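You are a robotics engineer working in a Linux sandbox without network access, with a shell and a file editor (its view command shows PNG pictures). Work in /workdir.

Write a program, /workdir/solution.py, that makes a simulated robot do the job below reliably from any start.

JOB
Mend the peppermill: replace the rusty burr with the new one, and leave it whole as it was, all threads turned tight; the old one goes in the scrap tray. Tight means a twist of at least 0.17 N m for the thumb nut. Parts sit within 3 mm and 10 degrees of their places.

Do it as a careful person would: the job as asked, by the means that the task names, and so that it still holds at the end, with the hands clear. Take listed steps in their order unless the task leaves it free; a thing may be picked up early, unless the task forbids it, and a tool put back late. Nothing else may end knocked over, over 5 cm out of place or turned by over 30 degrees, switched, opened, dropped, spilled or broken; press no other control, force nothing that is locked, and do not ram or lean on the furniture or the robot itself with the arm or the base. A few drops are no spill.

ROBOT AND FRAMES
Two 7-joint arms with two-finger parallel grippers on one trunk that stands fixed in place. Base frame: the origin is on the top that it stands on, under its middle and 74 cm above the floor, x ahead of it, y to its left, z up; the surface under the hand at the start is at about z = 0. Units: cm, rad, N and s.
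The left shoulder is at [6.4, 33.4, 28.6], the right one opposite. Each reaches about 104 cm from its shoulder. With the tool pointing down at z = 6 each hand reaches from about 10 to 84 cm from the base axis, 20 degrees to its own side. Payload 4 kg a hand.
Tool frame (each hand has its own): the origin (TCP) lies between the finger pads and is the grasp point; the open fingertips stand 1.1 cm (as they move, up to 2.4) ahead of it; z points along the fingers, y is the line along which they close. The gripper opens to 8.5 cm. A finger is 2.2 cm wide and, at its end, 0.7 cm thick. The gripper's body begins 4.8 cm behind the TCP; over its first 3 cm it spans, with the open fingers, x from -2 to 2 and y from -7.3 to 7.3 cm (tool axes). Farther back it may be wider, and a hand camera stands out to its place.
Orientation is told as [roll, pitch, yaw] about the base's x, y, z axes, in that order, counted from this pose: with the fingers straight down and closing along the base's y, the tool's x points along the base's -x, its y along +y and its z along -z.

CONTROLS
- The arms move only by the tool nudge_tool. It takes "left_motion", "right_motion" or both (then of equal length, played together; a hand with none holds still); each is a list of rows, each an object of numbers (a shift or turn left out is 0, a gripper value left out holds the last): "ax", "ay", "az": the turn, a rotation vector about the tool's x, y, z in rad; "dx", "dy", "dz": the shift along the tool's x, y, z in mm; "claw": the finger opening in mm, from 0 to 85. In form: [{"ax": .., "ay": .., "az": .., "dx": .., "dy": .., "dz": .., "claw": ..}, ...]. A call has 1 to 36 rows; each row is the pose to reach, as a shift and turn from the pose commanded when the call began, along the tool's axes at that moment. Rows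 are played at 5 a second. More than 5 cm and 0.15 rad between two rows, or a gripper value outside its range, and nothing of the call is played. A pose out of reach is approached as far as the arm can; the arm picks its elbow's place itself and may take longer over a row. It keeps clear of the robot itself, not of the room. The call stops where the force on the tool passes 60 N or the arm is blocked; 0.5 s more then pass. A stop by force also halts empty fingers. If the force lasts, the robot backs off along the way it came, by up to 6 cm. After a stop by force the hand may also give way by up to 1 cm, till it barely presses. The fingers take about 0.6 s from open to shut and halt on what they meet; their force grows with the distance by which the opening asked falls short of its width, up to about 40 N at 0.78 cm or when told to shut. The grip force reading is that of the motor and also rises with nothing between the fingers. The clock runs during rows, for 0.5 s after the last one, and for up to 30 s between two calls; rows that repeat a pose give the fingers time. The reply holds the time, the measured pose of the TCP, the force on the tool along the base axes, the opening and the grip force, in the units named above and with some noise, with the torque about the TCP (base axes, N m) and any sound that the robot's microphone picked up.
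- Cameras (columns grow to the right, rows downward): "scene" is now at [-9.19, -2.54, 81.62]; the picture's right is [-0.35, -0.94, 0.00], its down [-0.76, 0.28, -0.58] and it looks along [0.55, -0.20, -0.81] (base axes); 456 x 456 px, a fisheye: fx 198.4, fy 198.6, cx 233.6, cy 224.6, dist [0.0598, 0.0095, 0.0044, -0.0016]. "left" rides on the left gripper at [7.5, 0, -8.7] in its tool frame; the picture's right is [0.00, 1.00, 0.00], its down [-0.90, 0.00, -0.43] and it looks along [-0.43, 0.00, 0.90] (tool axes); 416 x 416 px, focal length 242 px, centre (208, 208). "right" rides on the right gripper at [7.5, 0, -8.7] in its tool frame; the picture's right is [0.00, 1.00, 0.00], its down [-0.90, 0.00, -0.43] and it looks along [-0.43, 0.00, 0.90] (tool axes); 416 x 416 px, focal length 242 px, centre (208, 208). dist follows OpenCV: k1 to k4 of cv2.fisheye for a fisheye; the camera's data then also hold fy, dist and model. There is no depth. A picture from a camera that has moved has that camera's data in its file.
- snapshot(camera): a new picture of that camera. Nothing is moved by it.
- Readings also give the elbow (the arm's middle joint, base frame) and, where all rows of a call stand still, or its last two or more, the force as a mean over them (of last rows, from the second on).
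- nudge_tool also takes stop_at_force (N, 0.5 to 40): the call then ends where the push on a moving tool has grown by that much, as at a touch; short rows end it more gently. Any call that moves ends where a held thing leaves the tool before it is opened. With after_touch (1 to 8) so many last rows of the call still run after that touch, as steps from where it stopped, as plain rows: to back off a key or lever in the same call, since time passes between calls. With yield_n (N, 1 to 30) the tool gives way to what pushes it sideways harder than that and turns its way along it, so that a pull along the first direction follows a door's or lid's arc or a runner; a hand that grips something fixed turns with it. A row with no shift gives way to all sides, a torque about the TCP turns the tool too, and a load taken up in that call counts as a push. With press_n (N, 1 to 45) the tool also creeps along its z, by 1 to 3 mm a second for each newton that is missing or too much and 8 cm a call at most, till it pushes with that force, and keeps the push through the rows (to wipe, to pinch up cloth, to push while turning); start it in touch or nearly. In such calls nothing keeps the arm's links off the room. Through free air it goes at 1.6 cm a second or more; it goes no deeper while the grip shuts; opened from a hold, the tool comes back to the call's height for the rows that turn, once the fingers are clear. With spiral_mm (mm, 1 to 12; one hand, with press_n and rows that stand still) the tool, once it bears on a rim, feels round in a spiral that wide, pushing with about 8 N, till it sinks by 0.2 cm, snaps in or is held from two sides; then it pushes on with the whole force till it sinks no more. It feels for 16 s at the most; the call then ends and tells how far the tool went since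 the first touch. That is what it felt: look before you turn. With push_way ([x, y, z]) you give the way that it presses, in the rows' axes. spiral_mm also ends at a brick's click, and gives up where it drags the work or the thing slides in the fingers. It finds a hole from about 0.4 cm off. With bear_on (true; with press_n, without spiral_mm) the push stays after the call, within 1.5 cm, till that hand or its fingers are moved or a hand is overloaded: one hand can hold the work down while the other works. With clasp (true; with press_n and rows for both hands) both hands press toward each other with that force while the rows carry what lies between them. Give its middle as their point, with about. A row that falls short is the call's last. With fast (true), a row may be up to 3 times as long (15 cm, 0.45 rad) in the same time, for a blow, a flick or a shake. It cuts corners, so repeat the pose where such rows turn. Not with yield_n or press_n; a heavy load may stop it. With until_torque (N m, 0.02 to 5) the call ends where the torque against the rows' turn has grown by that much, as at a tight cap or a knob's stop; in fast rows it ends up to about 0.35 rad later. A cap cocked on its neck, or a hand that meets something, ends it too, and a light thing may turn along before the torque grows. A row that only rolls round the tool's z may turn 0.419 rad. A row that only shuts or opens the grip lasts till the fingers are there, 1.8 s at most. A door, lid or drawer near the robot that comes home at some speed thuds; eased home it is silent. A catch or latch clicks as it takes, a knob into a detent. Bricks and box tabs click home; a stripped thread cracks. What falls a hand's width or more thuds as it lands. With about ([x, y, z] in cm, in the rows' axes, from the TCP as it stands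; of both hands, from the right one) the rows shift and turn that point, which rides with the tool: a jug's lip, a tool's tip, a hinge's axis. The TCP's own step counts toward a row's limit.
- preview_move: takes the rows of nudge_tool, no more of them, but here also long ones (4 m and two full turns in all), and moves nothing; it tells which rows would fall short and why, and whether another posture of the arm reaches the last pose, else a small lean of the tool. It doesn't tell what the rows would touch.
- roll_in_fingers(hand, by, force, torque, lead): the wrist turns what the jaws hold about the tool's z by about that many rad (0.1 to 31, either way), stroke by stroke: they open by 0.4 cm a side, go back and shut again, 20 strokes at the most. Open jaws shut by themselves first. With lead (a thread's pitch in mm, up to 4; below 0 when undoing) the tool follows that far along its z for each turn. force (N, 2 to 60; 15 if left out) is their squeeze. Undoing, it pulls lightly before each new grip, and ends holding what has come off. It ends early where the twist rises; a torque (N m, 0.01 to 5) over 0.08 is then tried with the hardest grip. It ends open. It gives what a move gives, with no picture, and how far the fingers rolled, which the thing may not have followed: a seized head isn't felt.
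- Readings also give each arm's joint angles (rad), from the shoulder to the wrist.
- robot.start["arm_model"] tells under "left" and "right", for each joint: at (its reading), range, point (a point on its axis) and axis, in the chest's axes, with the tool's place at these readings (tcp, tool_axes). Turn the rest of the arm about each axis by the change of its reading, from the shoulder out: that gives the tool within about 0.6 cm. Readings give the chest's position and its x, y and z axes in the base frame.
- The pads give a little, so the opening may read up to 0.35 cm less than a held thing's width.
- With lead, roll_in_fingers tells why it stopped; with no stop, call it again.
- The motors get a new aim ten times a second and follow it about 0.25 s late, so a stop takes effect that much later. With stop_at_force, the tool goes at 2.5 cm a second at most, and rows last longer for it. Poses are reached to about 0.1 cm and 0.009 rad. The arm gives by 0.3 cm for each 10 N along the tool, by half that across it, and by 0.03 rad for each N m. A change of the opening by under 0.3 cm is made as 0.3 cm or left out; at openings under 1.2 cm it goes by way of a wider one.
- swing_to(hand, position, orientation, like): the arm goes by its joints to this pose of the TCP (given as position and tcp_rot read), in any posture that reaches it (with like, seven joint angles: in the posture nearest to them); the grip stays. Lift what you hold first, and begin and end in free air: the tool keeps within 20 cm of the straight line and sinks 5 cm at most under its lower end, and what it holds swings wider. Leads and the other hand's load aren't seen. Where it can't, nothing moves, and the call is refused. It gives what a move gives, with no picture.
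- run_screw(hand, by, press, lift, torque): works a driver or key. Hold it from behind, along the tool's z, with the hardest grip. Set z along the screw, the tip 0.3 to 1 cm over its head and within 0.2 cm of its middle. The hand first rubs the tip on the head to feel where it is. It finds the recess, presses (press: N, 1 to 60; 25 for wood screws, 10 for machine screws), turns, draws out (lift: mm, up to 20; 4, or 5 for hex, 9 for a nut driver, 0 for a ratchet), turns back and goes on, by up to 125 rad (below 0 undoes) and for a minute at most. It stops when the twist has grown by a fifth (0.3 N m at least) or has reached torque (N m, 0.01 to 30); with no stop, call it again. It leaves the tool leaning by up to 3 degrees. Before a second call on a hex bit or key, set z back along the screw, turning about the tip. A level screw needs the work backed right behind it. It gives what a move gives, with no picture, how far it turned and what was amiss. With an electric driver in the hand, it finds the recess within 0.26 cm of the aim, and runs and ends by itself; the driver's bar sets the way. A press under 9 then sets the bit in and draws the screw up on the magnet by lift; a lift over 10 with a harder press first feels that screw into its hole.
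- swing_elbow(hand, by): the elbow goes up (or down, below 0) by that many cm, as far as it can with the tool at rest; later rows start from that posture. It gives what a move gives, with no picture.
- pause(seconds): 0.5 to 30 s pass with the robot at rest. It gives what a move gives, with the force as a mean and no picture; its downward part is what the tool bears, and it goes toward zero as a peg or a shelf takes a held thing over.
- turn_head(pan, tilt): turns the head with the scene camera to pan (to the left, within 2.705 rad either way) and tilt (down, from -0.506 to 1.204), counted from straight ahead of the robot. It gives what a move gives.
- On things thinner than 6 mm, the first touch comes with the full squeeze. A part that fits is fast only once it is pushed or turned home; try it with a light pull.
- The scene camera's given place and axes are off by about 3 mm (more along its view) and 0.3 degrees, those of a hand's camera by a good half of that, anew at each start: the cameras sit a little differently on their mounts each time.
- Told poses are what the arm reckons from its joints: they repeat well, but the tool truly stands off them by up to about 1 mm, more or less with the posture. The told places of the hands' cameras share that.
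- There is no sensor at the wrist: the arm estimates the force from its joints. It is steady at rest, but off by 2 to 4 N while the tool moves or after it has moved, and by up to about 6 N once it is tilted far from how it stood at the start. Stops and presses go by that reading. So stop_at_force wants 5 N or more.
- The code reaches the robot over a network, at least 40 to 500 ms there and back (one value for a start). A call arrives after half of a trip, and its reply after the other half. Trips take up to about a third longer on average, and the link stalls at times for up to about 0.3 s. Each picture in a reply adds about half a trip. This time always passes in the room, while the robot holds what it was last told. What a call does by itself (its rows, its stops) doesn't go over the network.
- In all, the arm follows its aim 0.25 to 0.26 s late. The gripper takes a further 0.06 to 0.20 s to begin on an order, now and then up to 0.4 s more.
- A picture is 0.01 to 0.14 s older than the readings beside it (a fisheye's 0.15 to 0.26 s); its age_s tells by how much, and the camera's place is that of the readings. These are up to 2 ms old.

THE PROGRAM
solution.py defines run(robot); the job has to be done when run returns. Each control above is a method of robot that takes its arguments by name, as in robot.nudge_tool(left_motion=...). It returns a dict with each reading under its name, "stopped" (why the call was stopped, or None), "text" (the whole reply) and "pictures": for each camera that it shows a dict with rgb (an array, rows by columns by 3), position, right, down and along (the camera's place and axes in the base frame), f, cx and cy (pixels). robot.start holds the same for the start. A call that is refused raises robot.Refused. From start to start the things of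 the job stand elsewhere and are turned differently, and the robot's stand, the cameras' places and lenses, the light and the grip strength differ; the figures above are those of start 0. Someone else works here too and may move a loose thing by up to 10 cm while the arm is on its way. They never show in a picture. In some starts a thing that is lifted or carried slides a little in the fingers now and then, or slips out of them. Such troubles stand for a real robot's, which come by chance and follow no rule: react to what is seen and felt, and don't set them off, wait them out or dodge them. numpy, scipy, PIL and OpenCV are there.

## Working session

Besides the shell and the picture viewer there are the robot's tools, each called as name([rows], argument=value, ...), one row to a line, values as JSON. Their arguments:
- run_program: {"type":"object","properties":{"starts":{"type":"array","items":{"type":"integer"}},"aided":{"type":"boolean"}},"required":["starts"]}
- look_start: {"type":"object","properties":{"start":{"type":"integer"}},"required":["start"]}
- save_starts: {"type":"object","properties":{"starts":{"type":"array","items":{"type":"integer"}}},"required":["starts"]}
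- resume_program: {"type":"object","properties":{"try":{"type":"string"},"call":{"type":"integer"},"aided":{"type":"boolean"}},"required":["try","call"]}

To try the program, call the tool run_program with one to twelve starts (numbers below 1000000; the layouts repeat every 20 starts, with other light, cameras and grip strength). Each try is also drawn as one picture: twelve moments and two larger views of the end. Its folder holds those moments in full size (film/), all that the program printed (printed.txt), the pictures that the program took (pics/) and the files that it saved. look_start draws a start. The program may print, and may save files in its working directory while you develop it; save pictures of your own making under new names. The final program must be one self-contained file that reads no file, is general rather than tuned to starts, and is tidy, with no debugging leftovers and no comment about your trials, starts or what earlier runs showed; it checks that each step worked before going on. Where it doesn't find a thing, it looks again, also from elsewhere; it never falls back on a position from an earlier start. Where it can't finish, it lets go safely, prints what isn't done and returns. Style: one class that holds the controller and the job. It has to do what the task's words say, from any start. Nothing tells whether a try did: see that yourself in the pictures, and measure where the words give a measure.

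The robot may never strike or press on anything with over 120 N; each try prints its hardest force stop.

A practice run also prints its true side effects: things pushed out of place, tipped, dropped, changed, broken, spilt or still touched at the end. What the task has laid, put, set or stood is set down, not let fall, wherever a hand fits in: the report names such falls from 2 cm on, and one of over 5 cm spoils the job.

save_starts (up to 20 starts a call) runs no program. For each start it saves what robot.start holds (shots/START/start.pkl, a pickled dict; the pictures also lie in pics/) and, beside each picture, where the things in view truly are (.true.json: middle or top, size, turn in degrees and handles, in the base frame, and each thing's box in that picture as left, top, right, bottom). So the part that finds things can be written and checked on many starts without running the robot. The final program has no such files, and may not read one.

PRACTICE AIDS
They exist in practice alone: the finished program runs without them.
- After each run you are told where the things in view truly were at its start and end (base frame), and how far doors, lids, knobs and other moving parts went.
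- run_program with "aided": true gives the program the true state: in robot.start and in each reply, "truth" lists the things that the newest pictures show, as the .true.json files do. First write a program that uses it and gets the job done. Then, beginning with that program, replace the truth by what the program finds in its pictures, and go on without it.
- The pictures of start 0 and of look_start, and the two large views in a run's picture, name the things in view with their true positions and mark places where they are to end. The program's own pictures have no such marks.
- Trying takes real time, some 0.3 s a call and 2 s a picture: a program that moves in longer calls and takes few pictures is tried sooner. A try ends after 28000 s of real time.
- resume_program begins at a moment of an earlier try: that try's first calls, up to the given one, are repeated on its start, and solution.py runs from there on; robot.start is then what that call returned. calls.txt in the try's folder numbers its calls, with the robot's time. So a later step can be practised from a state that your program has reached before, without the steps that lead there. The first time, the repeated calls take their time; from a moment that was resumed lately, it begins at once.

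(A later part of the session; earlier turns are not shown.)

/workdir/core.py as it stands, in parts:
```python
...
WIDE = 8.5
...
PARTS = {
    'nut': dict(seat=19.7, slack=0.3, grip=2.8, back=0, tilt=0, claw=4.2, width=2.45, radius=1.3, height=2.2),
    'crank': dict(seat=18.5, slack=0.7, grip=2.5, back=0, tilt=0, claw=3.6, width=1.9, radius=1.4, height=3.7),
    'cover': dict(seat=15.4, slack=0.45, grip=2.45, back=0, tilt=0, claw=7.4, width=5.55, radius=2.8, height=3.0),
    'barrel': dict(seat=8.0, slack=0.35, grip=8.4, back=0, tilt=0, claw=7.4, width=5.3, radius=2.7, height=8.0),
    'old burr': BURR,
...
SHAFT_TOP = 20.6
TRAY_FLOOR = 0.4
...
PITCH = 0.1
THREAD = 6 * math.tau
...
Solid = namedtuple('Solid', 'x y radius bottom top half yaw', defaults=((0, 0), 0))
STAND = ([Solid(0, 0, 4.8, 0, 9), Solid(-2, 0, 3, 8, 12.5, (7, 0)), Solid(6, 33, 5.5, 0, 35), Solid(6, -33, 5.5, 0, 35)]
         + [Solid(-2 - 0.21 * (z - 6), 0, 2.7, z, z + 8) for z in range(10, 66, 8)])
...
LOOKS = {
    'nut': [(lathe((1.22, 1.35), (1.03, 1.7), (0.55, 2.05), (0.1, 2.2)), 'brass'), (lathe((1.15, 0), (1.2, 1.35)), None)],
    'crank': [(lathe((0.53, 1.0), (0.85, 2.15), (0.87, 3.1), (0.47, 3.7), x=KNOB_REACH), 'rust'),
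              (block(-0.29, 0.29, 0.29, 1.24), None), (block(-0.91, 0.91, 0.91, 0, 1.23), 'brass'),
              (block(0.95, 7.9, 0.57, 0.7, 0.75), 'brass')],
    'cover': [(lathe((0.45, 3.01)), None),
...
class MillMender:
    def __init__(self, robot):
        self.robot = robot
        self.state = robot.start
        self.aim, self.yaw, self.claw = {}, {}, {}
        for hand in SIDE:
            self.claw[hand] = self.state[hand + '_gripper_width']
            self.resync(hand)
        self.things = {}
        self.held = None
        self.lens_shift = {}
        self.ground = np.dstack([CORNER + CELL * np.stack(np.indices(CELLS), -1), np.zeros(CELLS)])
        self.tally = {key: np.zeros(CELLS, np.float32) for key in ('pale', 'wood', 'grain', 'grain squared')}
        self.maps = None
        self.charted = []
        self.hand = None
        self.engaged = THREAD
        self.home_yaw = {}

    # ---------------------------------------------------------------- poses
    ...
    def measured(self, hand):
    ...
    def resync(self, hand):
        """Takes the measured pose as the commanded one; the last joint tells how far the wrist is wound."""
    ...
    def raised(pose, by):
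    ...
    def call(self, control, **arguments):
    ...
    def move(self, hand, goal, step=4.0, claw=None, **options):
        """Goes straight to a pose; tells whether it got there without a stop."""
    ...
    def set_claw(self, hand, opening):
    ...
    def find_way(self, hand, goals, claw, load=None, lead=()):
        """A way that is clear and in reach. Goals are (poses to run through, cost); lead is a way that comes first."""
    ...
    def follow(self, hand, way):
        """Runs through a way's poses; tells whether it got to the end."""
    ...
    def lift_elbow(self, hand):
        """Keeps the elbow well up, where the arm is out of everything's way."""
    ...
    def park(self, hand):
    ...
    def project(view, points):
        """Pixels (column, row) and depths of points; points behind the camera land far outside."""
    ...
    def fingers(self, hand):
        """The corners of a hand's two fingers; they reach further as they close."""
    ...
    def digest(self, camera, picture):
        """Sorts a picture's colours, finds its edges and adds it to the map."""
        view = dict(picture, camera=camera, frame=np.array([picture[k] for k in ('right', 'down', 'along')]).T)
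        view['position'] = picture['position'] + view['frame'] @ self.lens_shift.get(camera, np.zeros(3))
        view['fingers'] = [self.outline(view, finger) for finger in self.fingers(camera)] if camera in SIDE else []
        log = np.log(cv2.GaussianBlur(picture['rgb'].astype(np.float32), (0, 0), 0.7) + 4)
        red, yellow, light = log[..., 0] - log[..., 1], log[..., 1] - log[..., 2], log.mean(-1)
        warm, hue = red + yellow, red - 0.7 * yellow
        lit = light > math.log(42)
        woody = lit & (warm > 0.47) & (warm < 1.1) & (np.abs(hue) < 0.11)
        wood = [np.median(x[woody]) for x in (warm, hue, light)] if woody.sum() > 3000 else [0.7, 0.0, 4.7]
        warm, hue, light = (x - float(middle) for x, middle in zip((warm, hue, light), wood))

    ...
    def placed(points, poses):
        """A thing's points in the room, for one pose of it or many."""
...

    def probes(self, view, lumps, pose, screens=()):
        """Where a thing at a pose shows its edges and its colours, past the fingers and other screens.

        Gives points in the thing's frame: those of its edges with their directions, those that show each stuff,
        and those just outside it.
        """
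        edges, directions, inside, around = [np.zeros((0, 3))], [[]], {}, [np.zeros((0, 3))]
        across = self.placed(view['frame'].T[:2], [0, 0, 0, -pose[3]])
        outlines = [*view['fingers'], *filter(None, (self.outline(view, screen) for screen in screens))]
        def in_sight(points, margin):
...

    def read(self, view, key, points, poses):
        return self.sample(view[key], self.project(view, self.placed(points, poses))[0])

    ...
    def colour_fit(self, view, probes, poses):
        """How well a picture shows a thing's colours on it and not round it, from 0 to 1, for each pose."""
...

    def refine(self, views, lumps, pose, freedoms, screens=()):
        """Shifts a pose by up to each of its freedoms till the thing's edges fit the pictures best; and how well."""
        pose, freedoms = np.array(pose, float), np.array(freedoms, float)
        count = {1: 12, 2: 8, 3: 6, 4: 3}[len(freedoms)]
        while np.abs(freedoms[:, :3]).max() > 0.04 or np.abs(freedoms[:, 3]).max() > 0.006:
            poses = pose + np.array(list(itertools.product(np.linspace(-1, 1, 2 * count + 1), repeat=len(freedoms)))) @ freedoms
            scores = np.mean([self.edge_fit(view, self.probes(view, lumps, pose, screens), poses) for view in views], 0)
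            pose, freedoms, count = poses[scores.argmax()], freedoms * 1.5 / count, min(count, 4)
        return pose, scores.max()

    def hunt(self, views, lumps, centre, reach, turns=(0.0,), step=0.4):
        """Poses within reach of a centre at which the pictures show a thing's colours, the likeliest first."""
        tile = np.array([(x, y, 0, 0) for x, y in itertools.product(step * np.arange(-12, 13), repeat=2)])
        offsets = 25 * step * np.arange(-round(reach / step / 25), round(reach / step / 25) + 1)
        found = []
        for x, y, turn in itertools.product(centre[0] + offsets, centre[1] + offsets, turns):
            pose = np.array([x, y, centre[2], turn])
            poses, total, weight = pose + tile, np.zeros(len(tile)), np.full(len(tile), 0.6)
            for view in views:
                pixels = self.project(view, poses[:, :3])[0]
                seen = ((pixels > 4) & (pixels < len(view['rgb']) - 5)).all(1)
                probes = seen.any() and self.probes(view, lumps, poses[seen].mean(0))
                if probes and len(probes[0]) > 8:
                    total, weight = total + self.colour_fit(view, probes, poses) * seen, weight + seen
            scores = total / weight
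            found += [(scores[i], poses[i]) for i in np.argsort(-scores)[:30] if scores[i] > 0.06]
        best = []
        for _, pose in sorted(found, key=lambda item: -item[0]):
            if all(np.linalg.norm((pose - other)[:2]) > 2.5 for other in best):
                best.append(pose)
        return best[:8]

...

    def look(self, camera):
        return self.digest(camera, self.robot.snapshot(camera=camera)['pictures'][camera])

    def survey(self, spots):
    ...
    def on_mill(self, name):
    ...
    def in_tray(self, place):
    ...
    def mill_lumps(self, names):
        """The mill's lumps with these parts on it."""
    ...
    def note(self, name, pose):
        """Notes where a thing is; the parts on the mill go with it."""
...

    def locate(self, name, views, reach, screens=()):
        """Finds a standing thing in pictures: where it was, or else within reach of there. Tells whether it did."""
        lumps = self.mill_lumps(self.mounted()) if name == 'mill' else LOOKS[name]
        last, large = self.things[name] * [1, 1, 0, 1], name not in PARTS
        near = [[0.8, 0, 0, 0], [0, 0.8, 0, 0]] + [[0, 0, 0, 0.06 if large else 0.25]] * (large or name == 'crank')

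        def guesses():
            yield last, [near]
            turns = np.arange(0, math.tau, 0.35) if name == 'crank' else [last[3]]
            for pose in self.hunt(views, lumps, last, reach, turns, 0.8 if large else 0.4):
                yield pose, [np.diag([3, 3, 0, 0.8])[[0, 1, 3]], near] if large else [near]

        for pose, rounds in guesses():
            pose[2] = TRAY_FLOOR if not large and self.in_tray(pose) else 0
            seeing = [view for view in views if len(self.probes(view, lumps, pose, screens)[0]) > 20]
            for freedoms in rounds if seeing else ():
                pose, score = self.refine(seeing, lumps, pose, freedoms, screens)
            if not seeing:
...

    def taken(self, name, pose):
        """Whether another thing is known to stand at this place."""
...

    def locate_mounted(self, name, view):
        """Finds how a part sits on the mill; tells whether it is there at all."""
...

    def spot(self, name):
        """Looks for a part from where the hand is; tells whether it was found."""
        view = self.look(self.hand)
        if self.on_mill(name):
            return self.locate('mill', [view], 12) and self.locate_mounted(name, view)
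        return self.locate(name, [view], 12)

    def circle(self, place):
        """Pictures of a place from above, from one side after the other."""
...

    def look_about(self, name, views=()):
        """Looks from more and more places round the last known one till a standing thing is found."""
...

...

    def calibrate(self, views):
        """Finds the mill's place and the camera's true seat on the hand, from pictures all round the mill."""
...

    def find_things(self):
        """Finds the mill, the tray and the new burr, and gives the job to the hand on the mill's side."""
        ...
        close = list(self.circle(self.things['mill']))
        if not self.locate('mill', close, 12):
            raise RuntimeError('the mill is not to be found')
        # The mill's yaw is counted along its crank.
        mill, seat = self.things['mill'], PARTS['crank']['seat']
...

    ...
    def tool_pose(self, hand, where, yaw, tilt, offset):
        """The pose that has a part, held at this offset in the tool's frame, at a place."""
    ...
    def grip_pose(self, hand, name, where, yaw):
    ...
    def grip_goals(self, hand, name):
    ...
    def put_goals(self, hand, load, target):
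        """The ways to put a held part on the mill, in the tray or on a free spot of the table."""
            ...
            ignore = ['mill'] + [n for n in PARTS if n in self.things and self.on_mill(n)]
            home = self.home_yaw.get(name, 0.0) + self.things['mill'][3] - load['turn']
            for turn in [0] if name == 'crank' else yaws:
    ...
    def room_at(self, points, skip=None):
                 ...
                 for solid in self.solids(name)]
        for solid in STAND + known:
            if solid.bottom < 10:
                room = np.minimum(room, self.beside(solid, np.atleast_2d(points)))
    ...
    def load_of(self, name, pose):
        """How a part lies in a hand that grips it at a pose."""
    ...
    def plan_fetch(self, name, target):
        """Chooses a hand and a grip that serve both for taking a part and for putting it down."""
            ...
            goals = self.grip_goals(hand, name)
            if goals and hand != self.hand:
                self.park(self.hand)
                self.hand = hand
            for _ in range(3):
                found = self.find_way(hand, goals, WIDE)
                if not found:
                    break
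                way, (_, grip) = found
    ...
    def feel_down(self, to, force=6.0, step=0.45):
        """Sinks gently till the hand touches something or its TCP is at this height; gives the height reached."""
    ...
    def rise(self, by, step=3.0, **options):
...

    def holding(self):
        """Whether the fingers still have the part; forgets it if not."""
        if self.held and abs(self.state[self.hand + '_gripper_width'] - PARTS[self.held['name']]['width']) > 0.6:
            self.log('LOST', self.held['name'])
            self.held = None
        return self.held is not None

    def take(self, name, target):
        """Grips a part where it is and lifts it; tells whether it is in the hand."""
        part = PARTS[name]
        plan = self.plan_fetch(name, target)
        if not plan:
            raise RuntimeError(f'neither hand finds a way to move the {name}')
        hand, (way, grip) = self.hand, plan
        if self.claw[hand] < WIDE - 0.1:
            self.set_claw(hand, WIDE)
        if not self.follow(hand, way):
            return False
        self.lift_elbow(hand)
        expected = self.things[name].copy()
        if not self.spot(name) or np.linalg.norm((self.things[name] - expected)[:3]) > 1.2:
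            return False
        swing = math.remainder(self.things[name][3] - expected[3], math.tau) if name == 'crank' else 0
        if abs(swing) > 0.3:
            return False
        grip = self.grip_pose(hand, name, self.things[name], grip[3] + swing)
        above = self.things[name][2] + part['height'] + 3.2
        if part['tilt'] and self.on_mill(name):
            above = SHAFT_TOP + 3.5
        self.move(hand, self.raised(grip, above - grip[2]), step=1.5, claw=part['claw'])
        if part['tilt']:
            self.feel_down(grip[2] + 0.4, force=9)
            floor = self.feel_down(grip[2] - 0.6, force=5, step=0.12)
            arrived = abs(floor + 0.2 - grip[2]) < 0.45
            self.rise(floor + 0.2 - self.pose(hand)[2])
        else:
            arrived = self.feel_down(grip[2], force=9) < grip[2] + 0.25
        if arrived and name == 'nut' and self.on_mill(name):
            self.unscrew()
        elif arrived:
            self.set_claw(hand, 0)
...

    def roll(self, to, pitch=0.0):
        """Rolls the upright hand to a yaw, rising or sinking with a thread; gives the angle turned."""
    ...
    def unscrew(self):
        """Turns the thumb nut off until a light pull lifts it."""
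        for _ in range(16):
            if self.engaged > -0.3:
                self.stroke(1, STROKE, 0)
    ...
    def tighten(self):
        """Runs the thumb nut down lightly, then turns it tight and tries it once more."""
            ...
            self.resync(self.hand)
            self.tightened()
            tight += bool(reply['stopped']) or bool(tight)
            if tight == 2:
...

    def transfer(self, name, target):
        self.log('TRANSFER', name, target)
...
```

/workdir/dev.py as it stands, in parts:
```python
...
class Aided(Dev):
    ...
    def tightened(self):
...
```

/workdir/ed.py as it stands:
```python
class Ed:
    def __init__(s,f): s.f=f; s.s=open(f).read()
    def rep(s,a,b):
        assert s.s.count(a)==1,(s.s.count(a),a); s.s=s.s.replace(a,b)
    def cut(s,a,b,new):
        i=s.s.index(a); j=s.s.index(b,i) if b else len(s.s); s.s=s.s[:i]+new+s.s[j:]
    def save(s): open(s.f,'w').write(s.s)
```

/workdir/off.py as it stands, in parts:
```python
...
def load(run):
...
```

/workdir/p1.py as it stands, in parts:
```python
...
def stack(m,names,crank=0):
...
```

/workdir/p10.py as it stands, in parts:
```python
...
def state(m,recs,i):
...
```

```bash
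cd /workdir && python - <<'E'
from ed import Ed
e=Ed('core.py')
e.rep("view['fingers'] = [","view['screens'] = [")
e.cut("    def probes(self","    def read(self",'''    def in_sight(self, view, points, screens, margin=1.0):
        """Which points lie within a picture and outside these outlines."""
        pixels = self.project(view, points)[0]
        keep = ((pixels > 1) & (pixels < len(view['rgb']) - 2)).all(1)
        for _, corners, normals in screens:
            keep &= (pixels @ normals.T - (corners * normals).sum(1)).max(1) > margin
        return keep

    def screened(self, view, name):
        """A picture with the outlines of the other things that may hide a thing in it."""
        mill = {'mill', *self.mounted()}
        others = set(self.things) - {'tray'} - (mill if name in mill else {name})
        outlines = (self.outline(view, self.placed(lump, self.things[other])) for other in others for lump, _ in LOOKS[other])
        return dict(view, screens=[*view['screens'], *filter(None, outlines)])

    def probes(self, view, lumps, pose):
        """Where a thing at a pose shows its edges and its colours.

        Gives points in the thing's frame: those of its edges with their directions, those that show each stuff,
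        and those just outside it.
        """
        edges, directions, inside, around = [np.zeros((0, 3))], [[]], {}, [np.zeros((0, 3))]
        across = self.placed(view['frame'].T[:2], [0, 0, 0, -pose[3]])
        screens = list(view['screens'])
        for lump, stuff in sorted(lumps, key=lambda item: -item[0][:, 2].max()):
            outline = self.outline(view, self.placed(lump, pose))
            if not outline:
                continue
            order, corners, normals = outline
            run = np.append(0, np.cumsum(np.linalg.norm(np.roll(corners, -1, 0) - corners, axis=1)))
            marks = np.linspace(0, run[-1], int(np.clip(run[-1] / 3, 8, 60)), endpoint=False)
            rim = np.stack([np.interp(marks, run, column) for column in lump[[*order, order[0]]].T], -1)
            outward = normals[np.searchsorted(run, marks, 'right') - 1]
            keep = self.in_sight(view, self.placed(rim, pose), screens)
            edges.append(rim[keep])
            directions.append(np.arctan2(outward[keep, 1], outward[keep, 0]))
            if stuff:
                points = np.vstack([rim - 0.22 * outward @ across, (rim + rim.mean(0))[::2] / 2])[::2]
                points = points[self.in_sight(view, self.placed(points, pose), screens, 0.3)]
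                inside[stuff] = np.vstack([inside.get(stuff, points[:0]), points])
            around.append((rim + 0.5 * outward @ across)[::2])
            screens.append(outline)
        around = np.vstack(around)
        return np.vstack(edges), np.concatenate(directions), inside, around[self.in_sight(view, self.placed(around, pose), screens)]

''')
e.rep("def refine(self, views, lumps, pose, freedoms, screens=()):","def refine(self, views, lumps, pose, freedoms):")
e.rep("self.probes(view, lumps, pose, screens), poses) for view in views], 0)","self.probes(view, lumps, pose), poses) for view in views], 0)")
e.cut("                pixels = self.project(view, poses[:, :3])[0]","            scores = total / weight",'''                seen = self.in_sight(view, poses[:, :3] + [0, 0, 1.5], view['screens'])
                if seen.any():
                    probes = self.probes(dict(view, screens=[]), lumps, poses[seen].mean(0))
                    total, weight = total + self.colour_fit(view, probes, poses) * seen, weight + seen
''')
e.rep("""    def look(self, camera):
        return self.digest(camera, self.robot.snapshot(camera=camera)['pictures'][camera])
""","""    def look(self, hand):
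        self.holding()
        return self.digest(hand, self.robot.snapshot(camera=hand)['pictures'][hand])
""")
e.cut("    def locate(self","    def taken(self",'''    def fit(self, name, views, pose, rough=False):
        """Fits a standing thing to the pictures that show it; gives its pose, how sure that is, and in how many."""
        lumps = self.mill_lumps(self.mounted()) if name == 'mill' else LOOKS[name]
        large = name not in PARTS
        pose = np.array([*pose[:2], TRAY_FLOOR if not large and self.in_tray(pose) else 0, pose[3]])
        views = [view for view in views if len(self.probes(view, lumps, pose)[0]) > 20]
        if not views:
            return pose, 0.0, 0
        if large and rough:
            pose = self.refine(views, lumps, pose, [[3, 0, 0, 0], [0, 3, 0, 0], [0, 0, 0, 0.8]])[0]
        turn = [[0, 0, 0, 0.06 if large else 0.25]] * (large or name == 'crank')
        pose, edges = self.refine(views, lumps, pose, [[0.8, 0, 0, 0], [0, 0.8, 0, 0]] + turn)
        colours = np.mean([self.colour_fit(view, self.probes(view, lumps, pose), pose[None]) for view in views])
        self.log('  fit', name, np.round(pose, 2), len(views), round(edges, 2), round(colours, 2))
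        likely = edges > (0.25 if large else 0.35) and colours > 0.13 and not self.taken(name, pose)
        return pose, likely * edges * math.sqrt(colours), len(views)

    def track(self, name, view):
        """Finds a standing thing again close to where it was; tells whether it is there."""
        pose, sure, _ = self.fit(name, [self.screened(view, name)], self.things[name])
        if sure:
            self.note(name, pose)
        return bool(sure)

    def locate(self, name, views, reach):
        """Finds a standing thing within reach of where it was, in two pictures at least; tells whether it did."""
        lumps = self.mill_lumps(self.mounted()) if name == 'mill' else LOOKS[name]
        views, last = [self.screened(view, name) for view in views], self.things[name] * [1, 1, 0, 1]
        turns = np.arange(0, math.tau, 0.3) if name == 'crank' else [last[3]]
        fits = [self.fit(name, views, pose, rough=True)
                for pose in self.hunt(views, lumps, last, reach, turns, 0.4 if name in PARTS else 0.8)]
        pose, sure, _ = max((fit for fit in fits if fit[2] >= 2), key=lambda fit: fit[1], default=(None, 0, 0))
        found = sure > (0.24 if name in PARTS else 0.14)
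        if found:
            self.note(name, pose)
        return found

''')
e.cut("    def spot(self","    def circle(self",'''    def spot(self, name):
        """Looks for a part from where the hand is; tells whether it is about where it should be."""
        view = self.look(self.hand)
        if self.on_mill(name):
            return self.track('mill', view) and self.locate_mounted(name, view)
        return self.track(name, view)

''')
e.cut("    def look_about(self","    def calibrate(self",'''    def look_about(self, name):
        """Looks from more and more places till a standing thing is found, first from over where it was."""
        around = [self.things['mill'][:2] + offset for offset in ((0, 0), (0, 22), (0, -22), (22, 0), (-22, 0))]
        for place in [self.things[name][:2], *around]:
            views = []
            for view in self.circle(place):
                views.append(view)
                if len(views) > 1 and self.locate(name, views, 30):
                    return
        raise RuntimeError(f'the {name} is not to be found standing anywhere')

    def search(self, name):
        """Finds a part again that has moved or fallen: on the mill, if it was over that, or else on the table."""
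        self.set_claw(self.hand, WIDE)
        self.call('pause', seconds=1.0)
        if np.linalg.norm((self.things[name] - self.things['mill'])[:2]) < 4:
            self.things[name] = self.things['mill'] + [0, 0, PARTS[name]['seat'], 0]
            for view in itertools.islice(self.circle(self.things['mill']), 2):
                if not self.track('mill', view):
                    self.look_about('mill')
                elif self.locate_mounted(name, view):
                    return
        self.things[name][2] = 0
        self.look_about(name)

''')
e.rep("""        if not self.locate('mill', close, 12):
            raise RuntimeError('the mill is not to be found')
""","""        if not self.locate('mill', close, 10):
            raise RuntimeError('the mill is not to be found')
""")
# ---- actions
e.cut("    def holding(self):","    def roll(self",'''    def holding(self):
        """Whether the fingers still have the part; notes where it is, or was last."""
        if self.held:
            name, (place, frame) = self.held['name'], self.measured(self.hand)
            self.things[name] = np.array([*(place + frame @ self.held['offset']), self.yaw[self.hand] + self.held['turn']])
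            if abs(self.state[self.hand + '_gripper_width'] - PARTS[name]['width']) > 0.6:
                self.log('LOST', name)
                self.held = None
        return self.held is not None

    def take(self, name, target):
        """Grips a part where it is and lifts it; tells whether it is in the hand."""
        part = PARTS[name]
        plan = self.plan_fetch(name, target)
        if not plan:
            raise RuntimeError(f'neither hand finds a way to move the {name}')
        hand, (way, grip) = self.hand, plan
        if self.claw[hand] < WIDE - 0.1:
            self.set_claw(hand, WIDE)
        if not self.follow(hand, way):
            return False
        self.lift_elbow(hand)
        expected = self.things[name].copy()
        if not self.spot(name):
            return False
        mounted = self.on_mill(name)
        grip = self.grip_pose(hand, name, self.things[name], grip[3] + (name == 'crank') * (self.things[name] - expected)[3])
        above = SHAFT_TOP + 3.5 if part['tilt'] and mounted else self.things[name][2] + part['height'] + 3.2
        self.move(hand, self.raised(grip, above - grip[2]), step=1.5, claw=part['claw'])
        if part['tilt']:
            self.feel_down(grip[2] + 0.4, force=9)
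            floor = self.feel_down(grip[2] - 0.6, force=5, step=0.12)
            arrived = abs(floor + 0.2 - grip[2]) < 0.45
            self.rise(floor + 0.2 - self.pose(hand)[2])
        else:
            arrived = self.feel_down(grip[2], force=9) < grip[2] + 0.25
        if arrived:
            if name == 'nut' and mounted:
                self.unscrew()
            else:
                # The fingers reach past the cover; they must not close on the barrel under it.
                self.set_claw(hand, part['width'] - 0.1 if name == 'cover' and mounted else 0)
            self.held = self.load_of(name, np.array([*self.measured(hand)[0], *self.pose(hand)[3:]]))
            self.held['offset'][1] = 0
            if name == 'nut':
                self.held['offset'][2] = part['grip']
        if not self.holding():
            self.set_claw(hand, part['claw'] + 0.8)
            self.rise(above + 3 - self.pose(hand)[2])
            return False
        self.rise(SHAFT_TOP + 2.5 - self.things[name][2] if mounted else 4, step=1.0)
        if self.claw[hand]:
            self.set_claw(hand, 0)
        return self.holding()

    def check_load(self, view):
        """Notes how far the held part has slid up or down in the fingers."""
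        name = self.held['name']
        pose, score = self.refine([view], LOOKS[name], self.things[name], [[0, 0, 0.8, 0]])
        slid = pose[2] - self.things[name][2]
        self.log('  slid', name, round(slid, 2), round(score, 2))
        if score > 0.2 and abs(slid) > 0.15:
            self.held['offset'] += self.aim[self.hand][1].T @ [0, 0, slid]
            self.holding()

    def bring(self, target):
        """Carries the held part to hang over its target; tells whether it hangs there."""
        for _ in range(5):
            goals = self.put_goals(self.hand, self.held, target)
            found = self.find_way(self.hand, goals, self.state[self.hand + '_gripper_width'], self.held)
            if not found:
                return False
            arrived = self.follow(self.hand, found[0])
            if not self.holding():
                return False
            if arrived:
                self.lift_elbow(self.hand)
                view = self.look(self.hand)
                if self.held:
                    self.check_load(view)
                    if target == 'table' or self.track(target, view):
                        return True
                    self.look_about(target)
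                if not self.holding():
                    return False
        return False

    def release(self):
        """Lets go of the part where it stands, and backs off upward."""
        name, self.held = self.held['name'], None
        part = PARTS[name]
        self.set_claw(self.hand, part['claw'])
        top = max(self.things[name][2] + part['height'], SHAFT_TOP if self.on_mill(name) else 0)
        self.rise(top + 3.5 - self.pose(self.hand)[2], step=1.5)
        self.rise(3, claw=WIDE)

    def set_down(self, target):
        """Stands the held part on the table or in the tray; tells whether it is seen there."""
        name = self.held['name']
        for _ in range(3):
            if not self.bring(target):
                return False
            start = self.pose(self.hand)[2]
            rest = start - self.things[name][2] + (TRAY_FLOOR if target == 'tray' else 0)
            self.rise(rest + 2.5 - start)
            height = self.feel_down(rest - 1.0, step=0.3)
            if not self.holding():
                return False
            if height < rest + 0.8:
                self.release()
                return self.spot(name)
            self.blocked.append(Solid(*self.things[name][:2], 3, 0, self.things[name][2]))
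            self.rise(start - height)
        return False

    def mount(self):
        """Threads the held part onto the shaft and lets it go on its seat; tells whether it is seen on the mill."""
        name, hand = self.held['name'], self.hand
        if not self.bring('mill'):
            return False
        mill, pose = self.things['mill'], self.pose(hand)
        seat = np.array([*mill[:2], PARTS[name]['seat']])
        swing = math.remainder(mill[3] - self.things[name][3], math.tau) if name == 'crank' else 0
        pose = self.tool_pose(hand, seat, pose[3] + swing, pose[4], self.held['offset'])
        rest = pose[2] + (PITCH * THREAD / math.tau if name == 'nut' else 0)
        self.move(hand, self.raised(pose, SHAFT_TOP + 1.0 - seat[2]), step=1.0)
        height = self.feel_down(rest - 0.6, force=5)
        for _ in range(3):
            if height < rest + (0.2 if name == 'nut' else 0.3) or not self.holding():
                break
            way = self.aim[hand][1].T @ [0, 0, -1]
            self.call('nudge_tool', **{hand + '_motion': [{}] * 2}, press_n=6, spiral_mm=4, push_way=way.tolist())
            self.resync(hand)
            height = self.feel_down(rest - 0.6, force=5)
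        self.log('MOUNT', name, round(height - rest, 2))
        if not self.holding():
            return False
        if name == 'nut':
            self.tight = self.tighten()
        self.release()
        return self.spot(name)

''')
e.rep("            self.tightened()\n","")
e.rep('''        """Turns the thumb nut off until a light pull lifts it."""
''','''        """Turns the thumb nut off until a light pull lifts it."""
        self.tight = False
''')
e.cut("    def transfer(self","",'''    # ---------------------------------------------------------------- the job

    def placed_right(self, name, target):
        """Whether a part was last seen as it should be: on the table, in the tray or seated on the mill."""
        if name not in self.things or self.held and self.held['name'] == name:
            return False
        where = self.things[name]
        if target != 'mill':
            return not self.on_mill(name) and self.in_tray(where) == (target == 'tray')
        askew = name == 'crank' and abs(math.remainder(where[3] - self.things['mill'][3], math.tau)) > 0.12
        return self.on_mill(name) and where[2] < PARTS[name]['seat'] + 0.1 and not askew and (name != 'nut' or self.tight)

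    def transfer(self, name, target):
        """Brings a part to the table, the tray or the mill, and finds it again whenever it gets away."""
        self.log('TRANSFER', name, target)
        for _ in range(7):
            if self.placed_right(name, target):
                return
            if self.take(name, target) and (self.mount() if target == 'mill' else self.set_down(target)):
                continue
            if self.held:
                raise RuntimeError(f'there is no way to bring the {name} to the {target}')
            self.search(name)
        raise RuntimeError(f'the {name} does not get to the {target}')

    def mend(self):
        self.find_things()
        for name in ('nut', 'crank', 'cover', 'barrel'):
            self.transfer(name, 'table')
        self.transfer('old burr', 'tray')
        for name in ('new burr', 'barrel', 'cover', 'crank', 'nut'):
            self.transfer(name, 'mill')
        if not (self.spot('crank') and self.placed_right('crank', 'mill')):
            for name, target in (('nut', 'table'), ('crank', 'mill'), ('nut', 'mill')):
                self.transfer(name, target)

    def let_go(self):
        """Sets down what is still in the hand, and takes the hand away."""
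        if self.holding() and not self.set_down('table') and self.holding():
            self.feel_down(PARTS[self.held['name']]['grip'] - 1)
            self.holding() and self.release()
        if self.hand:
            self.set_claw(self.hand, WIDE)
            self.park(self.hand)

    def log(self, *words):
        pass
''')
e.rep("""        self.home_yaw = {}
""","""        self.tight = True
        self.blocked = []
""")
e.rep("home = self.home_yaw.get(name, 0.0) + self.things['mill'][3] - load['turn']","home = self.things['mill'][3] - load['turn']")
e.rep("        for solid in STAND + known:\n            if solid.bottom < 10:","        for solid in STAND + self.blocked + known:\n            if solid.bottom < 10:")
e.rep("""            if goals and hand != self.hand:
                self.park(self.hand)
                self.hand = hand
""","""            if goals and hand != self.hand:
                self.park(self.hand)
                self.hand = hand
                if hand not in self.lens_shift:
                    self.calibrate(list(self.circle(self.things['mill'])))
                    goals = self.grip_goals(hand, name)
""")
e.save()
E
grep -n "def lifted" -A3 core.py; grep -n "self.things\[name\]\[2\]" core.py | head -20
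```

```text
864:    def lifted(self, name, grip):
865-        return self.raised(grip, SHAFT_TOP + 2.5 - self.things[name][2] if self.on_mill(name) else 4)
866-
867-    def plan_fetch(self, name, target):
594:        return self.things[name][2] > 5 and np.linalg.norm(self.things[name][:2] - self.things['mill'][:2]) < 2
608:            lumps += [(self.placed(lump, [0, 0, self.things[name][2], turn]), stuff) for lump, stuff in LOOKS[name]]
713:        self.things[name][2] = 0
865:        return self.raised(grip, SHAFT_TOP + 2.5 - self.things[name][2] if self.on_mill(name) else 4)
927:        above = SHAFT_TOP + 3.5 if part['tilt'] and mounted else self.things[name][2] + part['height'] + 3.2
950:        self.rise(SHAFT_TOP + 2.5 - self.things[name][2] if mounted else 4, step=1.0)
959:        slid = pose[2] - self.things[name][2]
992:        top = max(self.things[name][2] + part['height'], SHAFT_TOP if self.on_mill(name) else 0)
1003:            rest = start - self.things[name][2] + (TRAY_FLOOR if target == 'tray' else 0)
1011:            self.blocked.append(Solid(*self.things[name][:2], 3, 0, self.things[name][2]))
```

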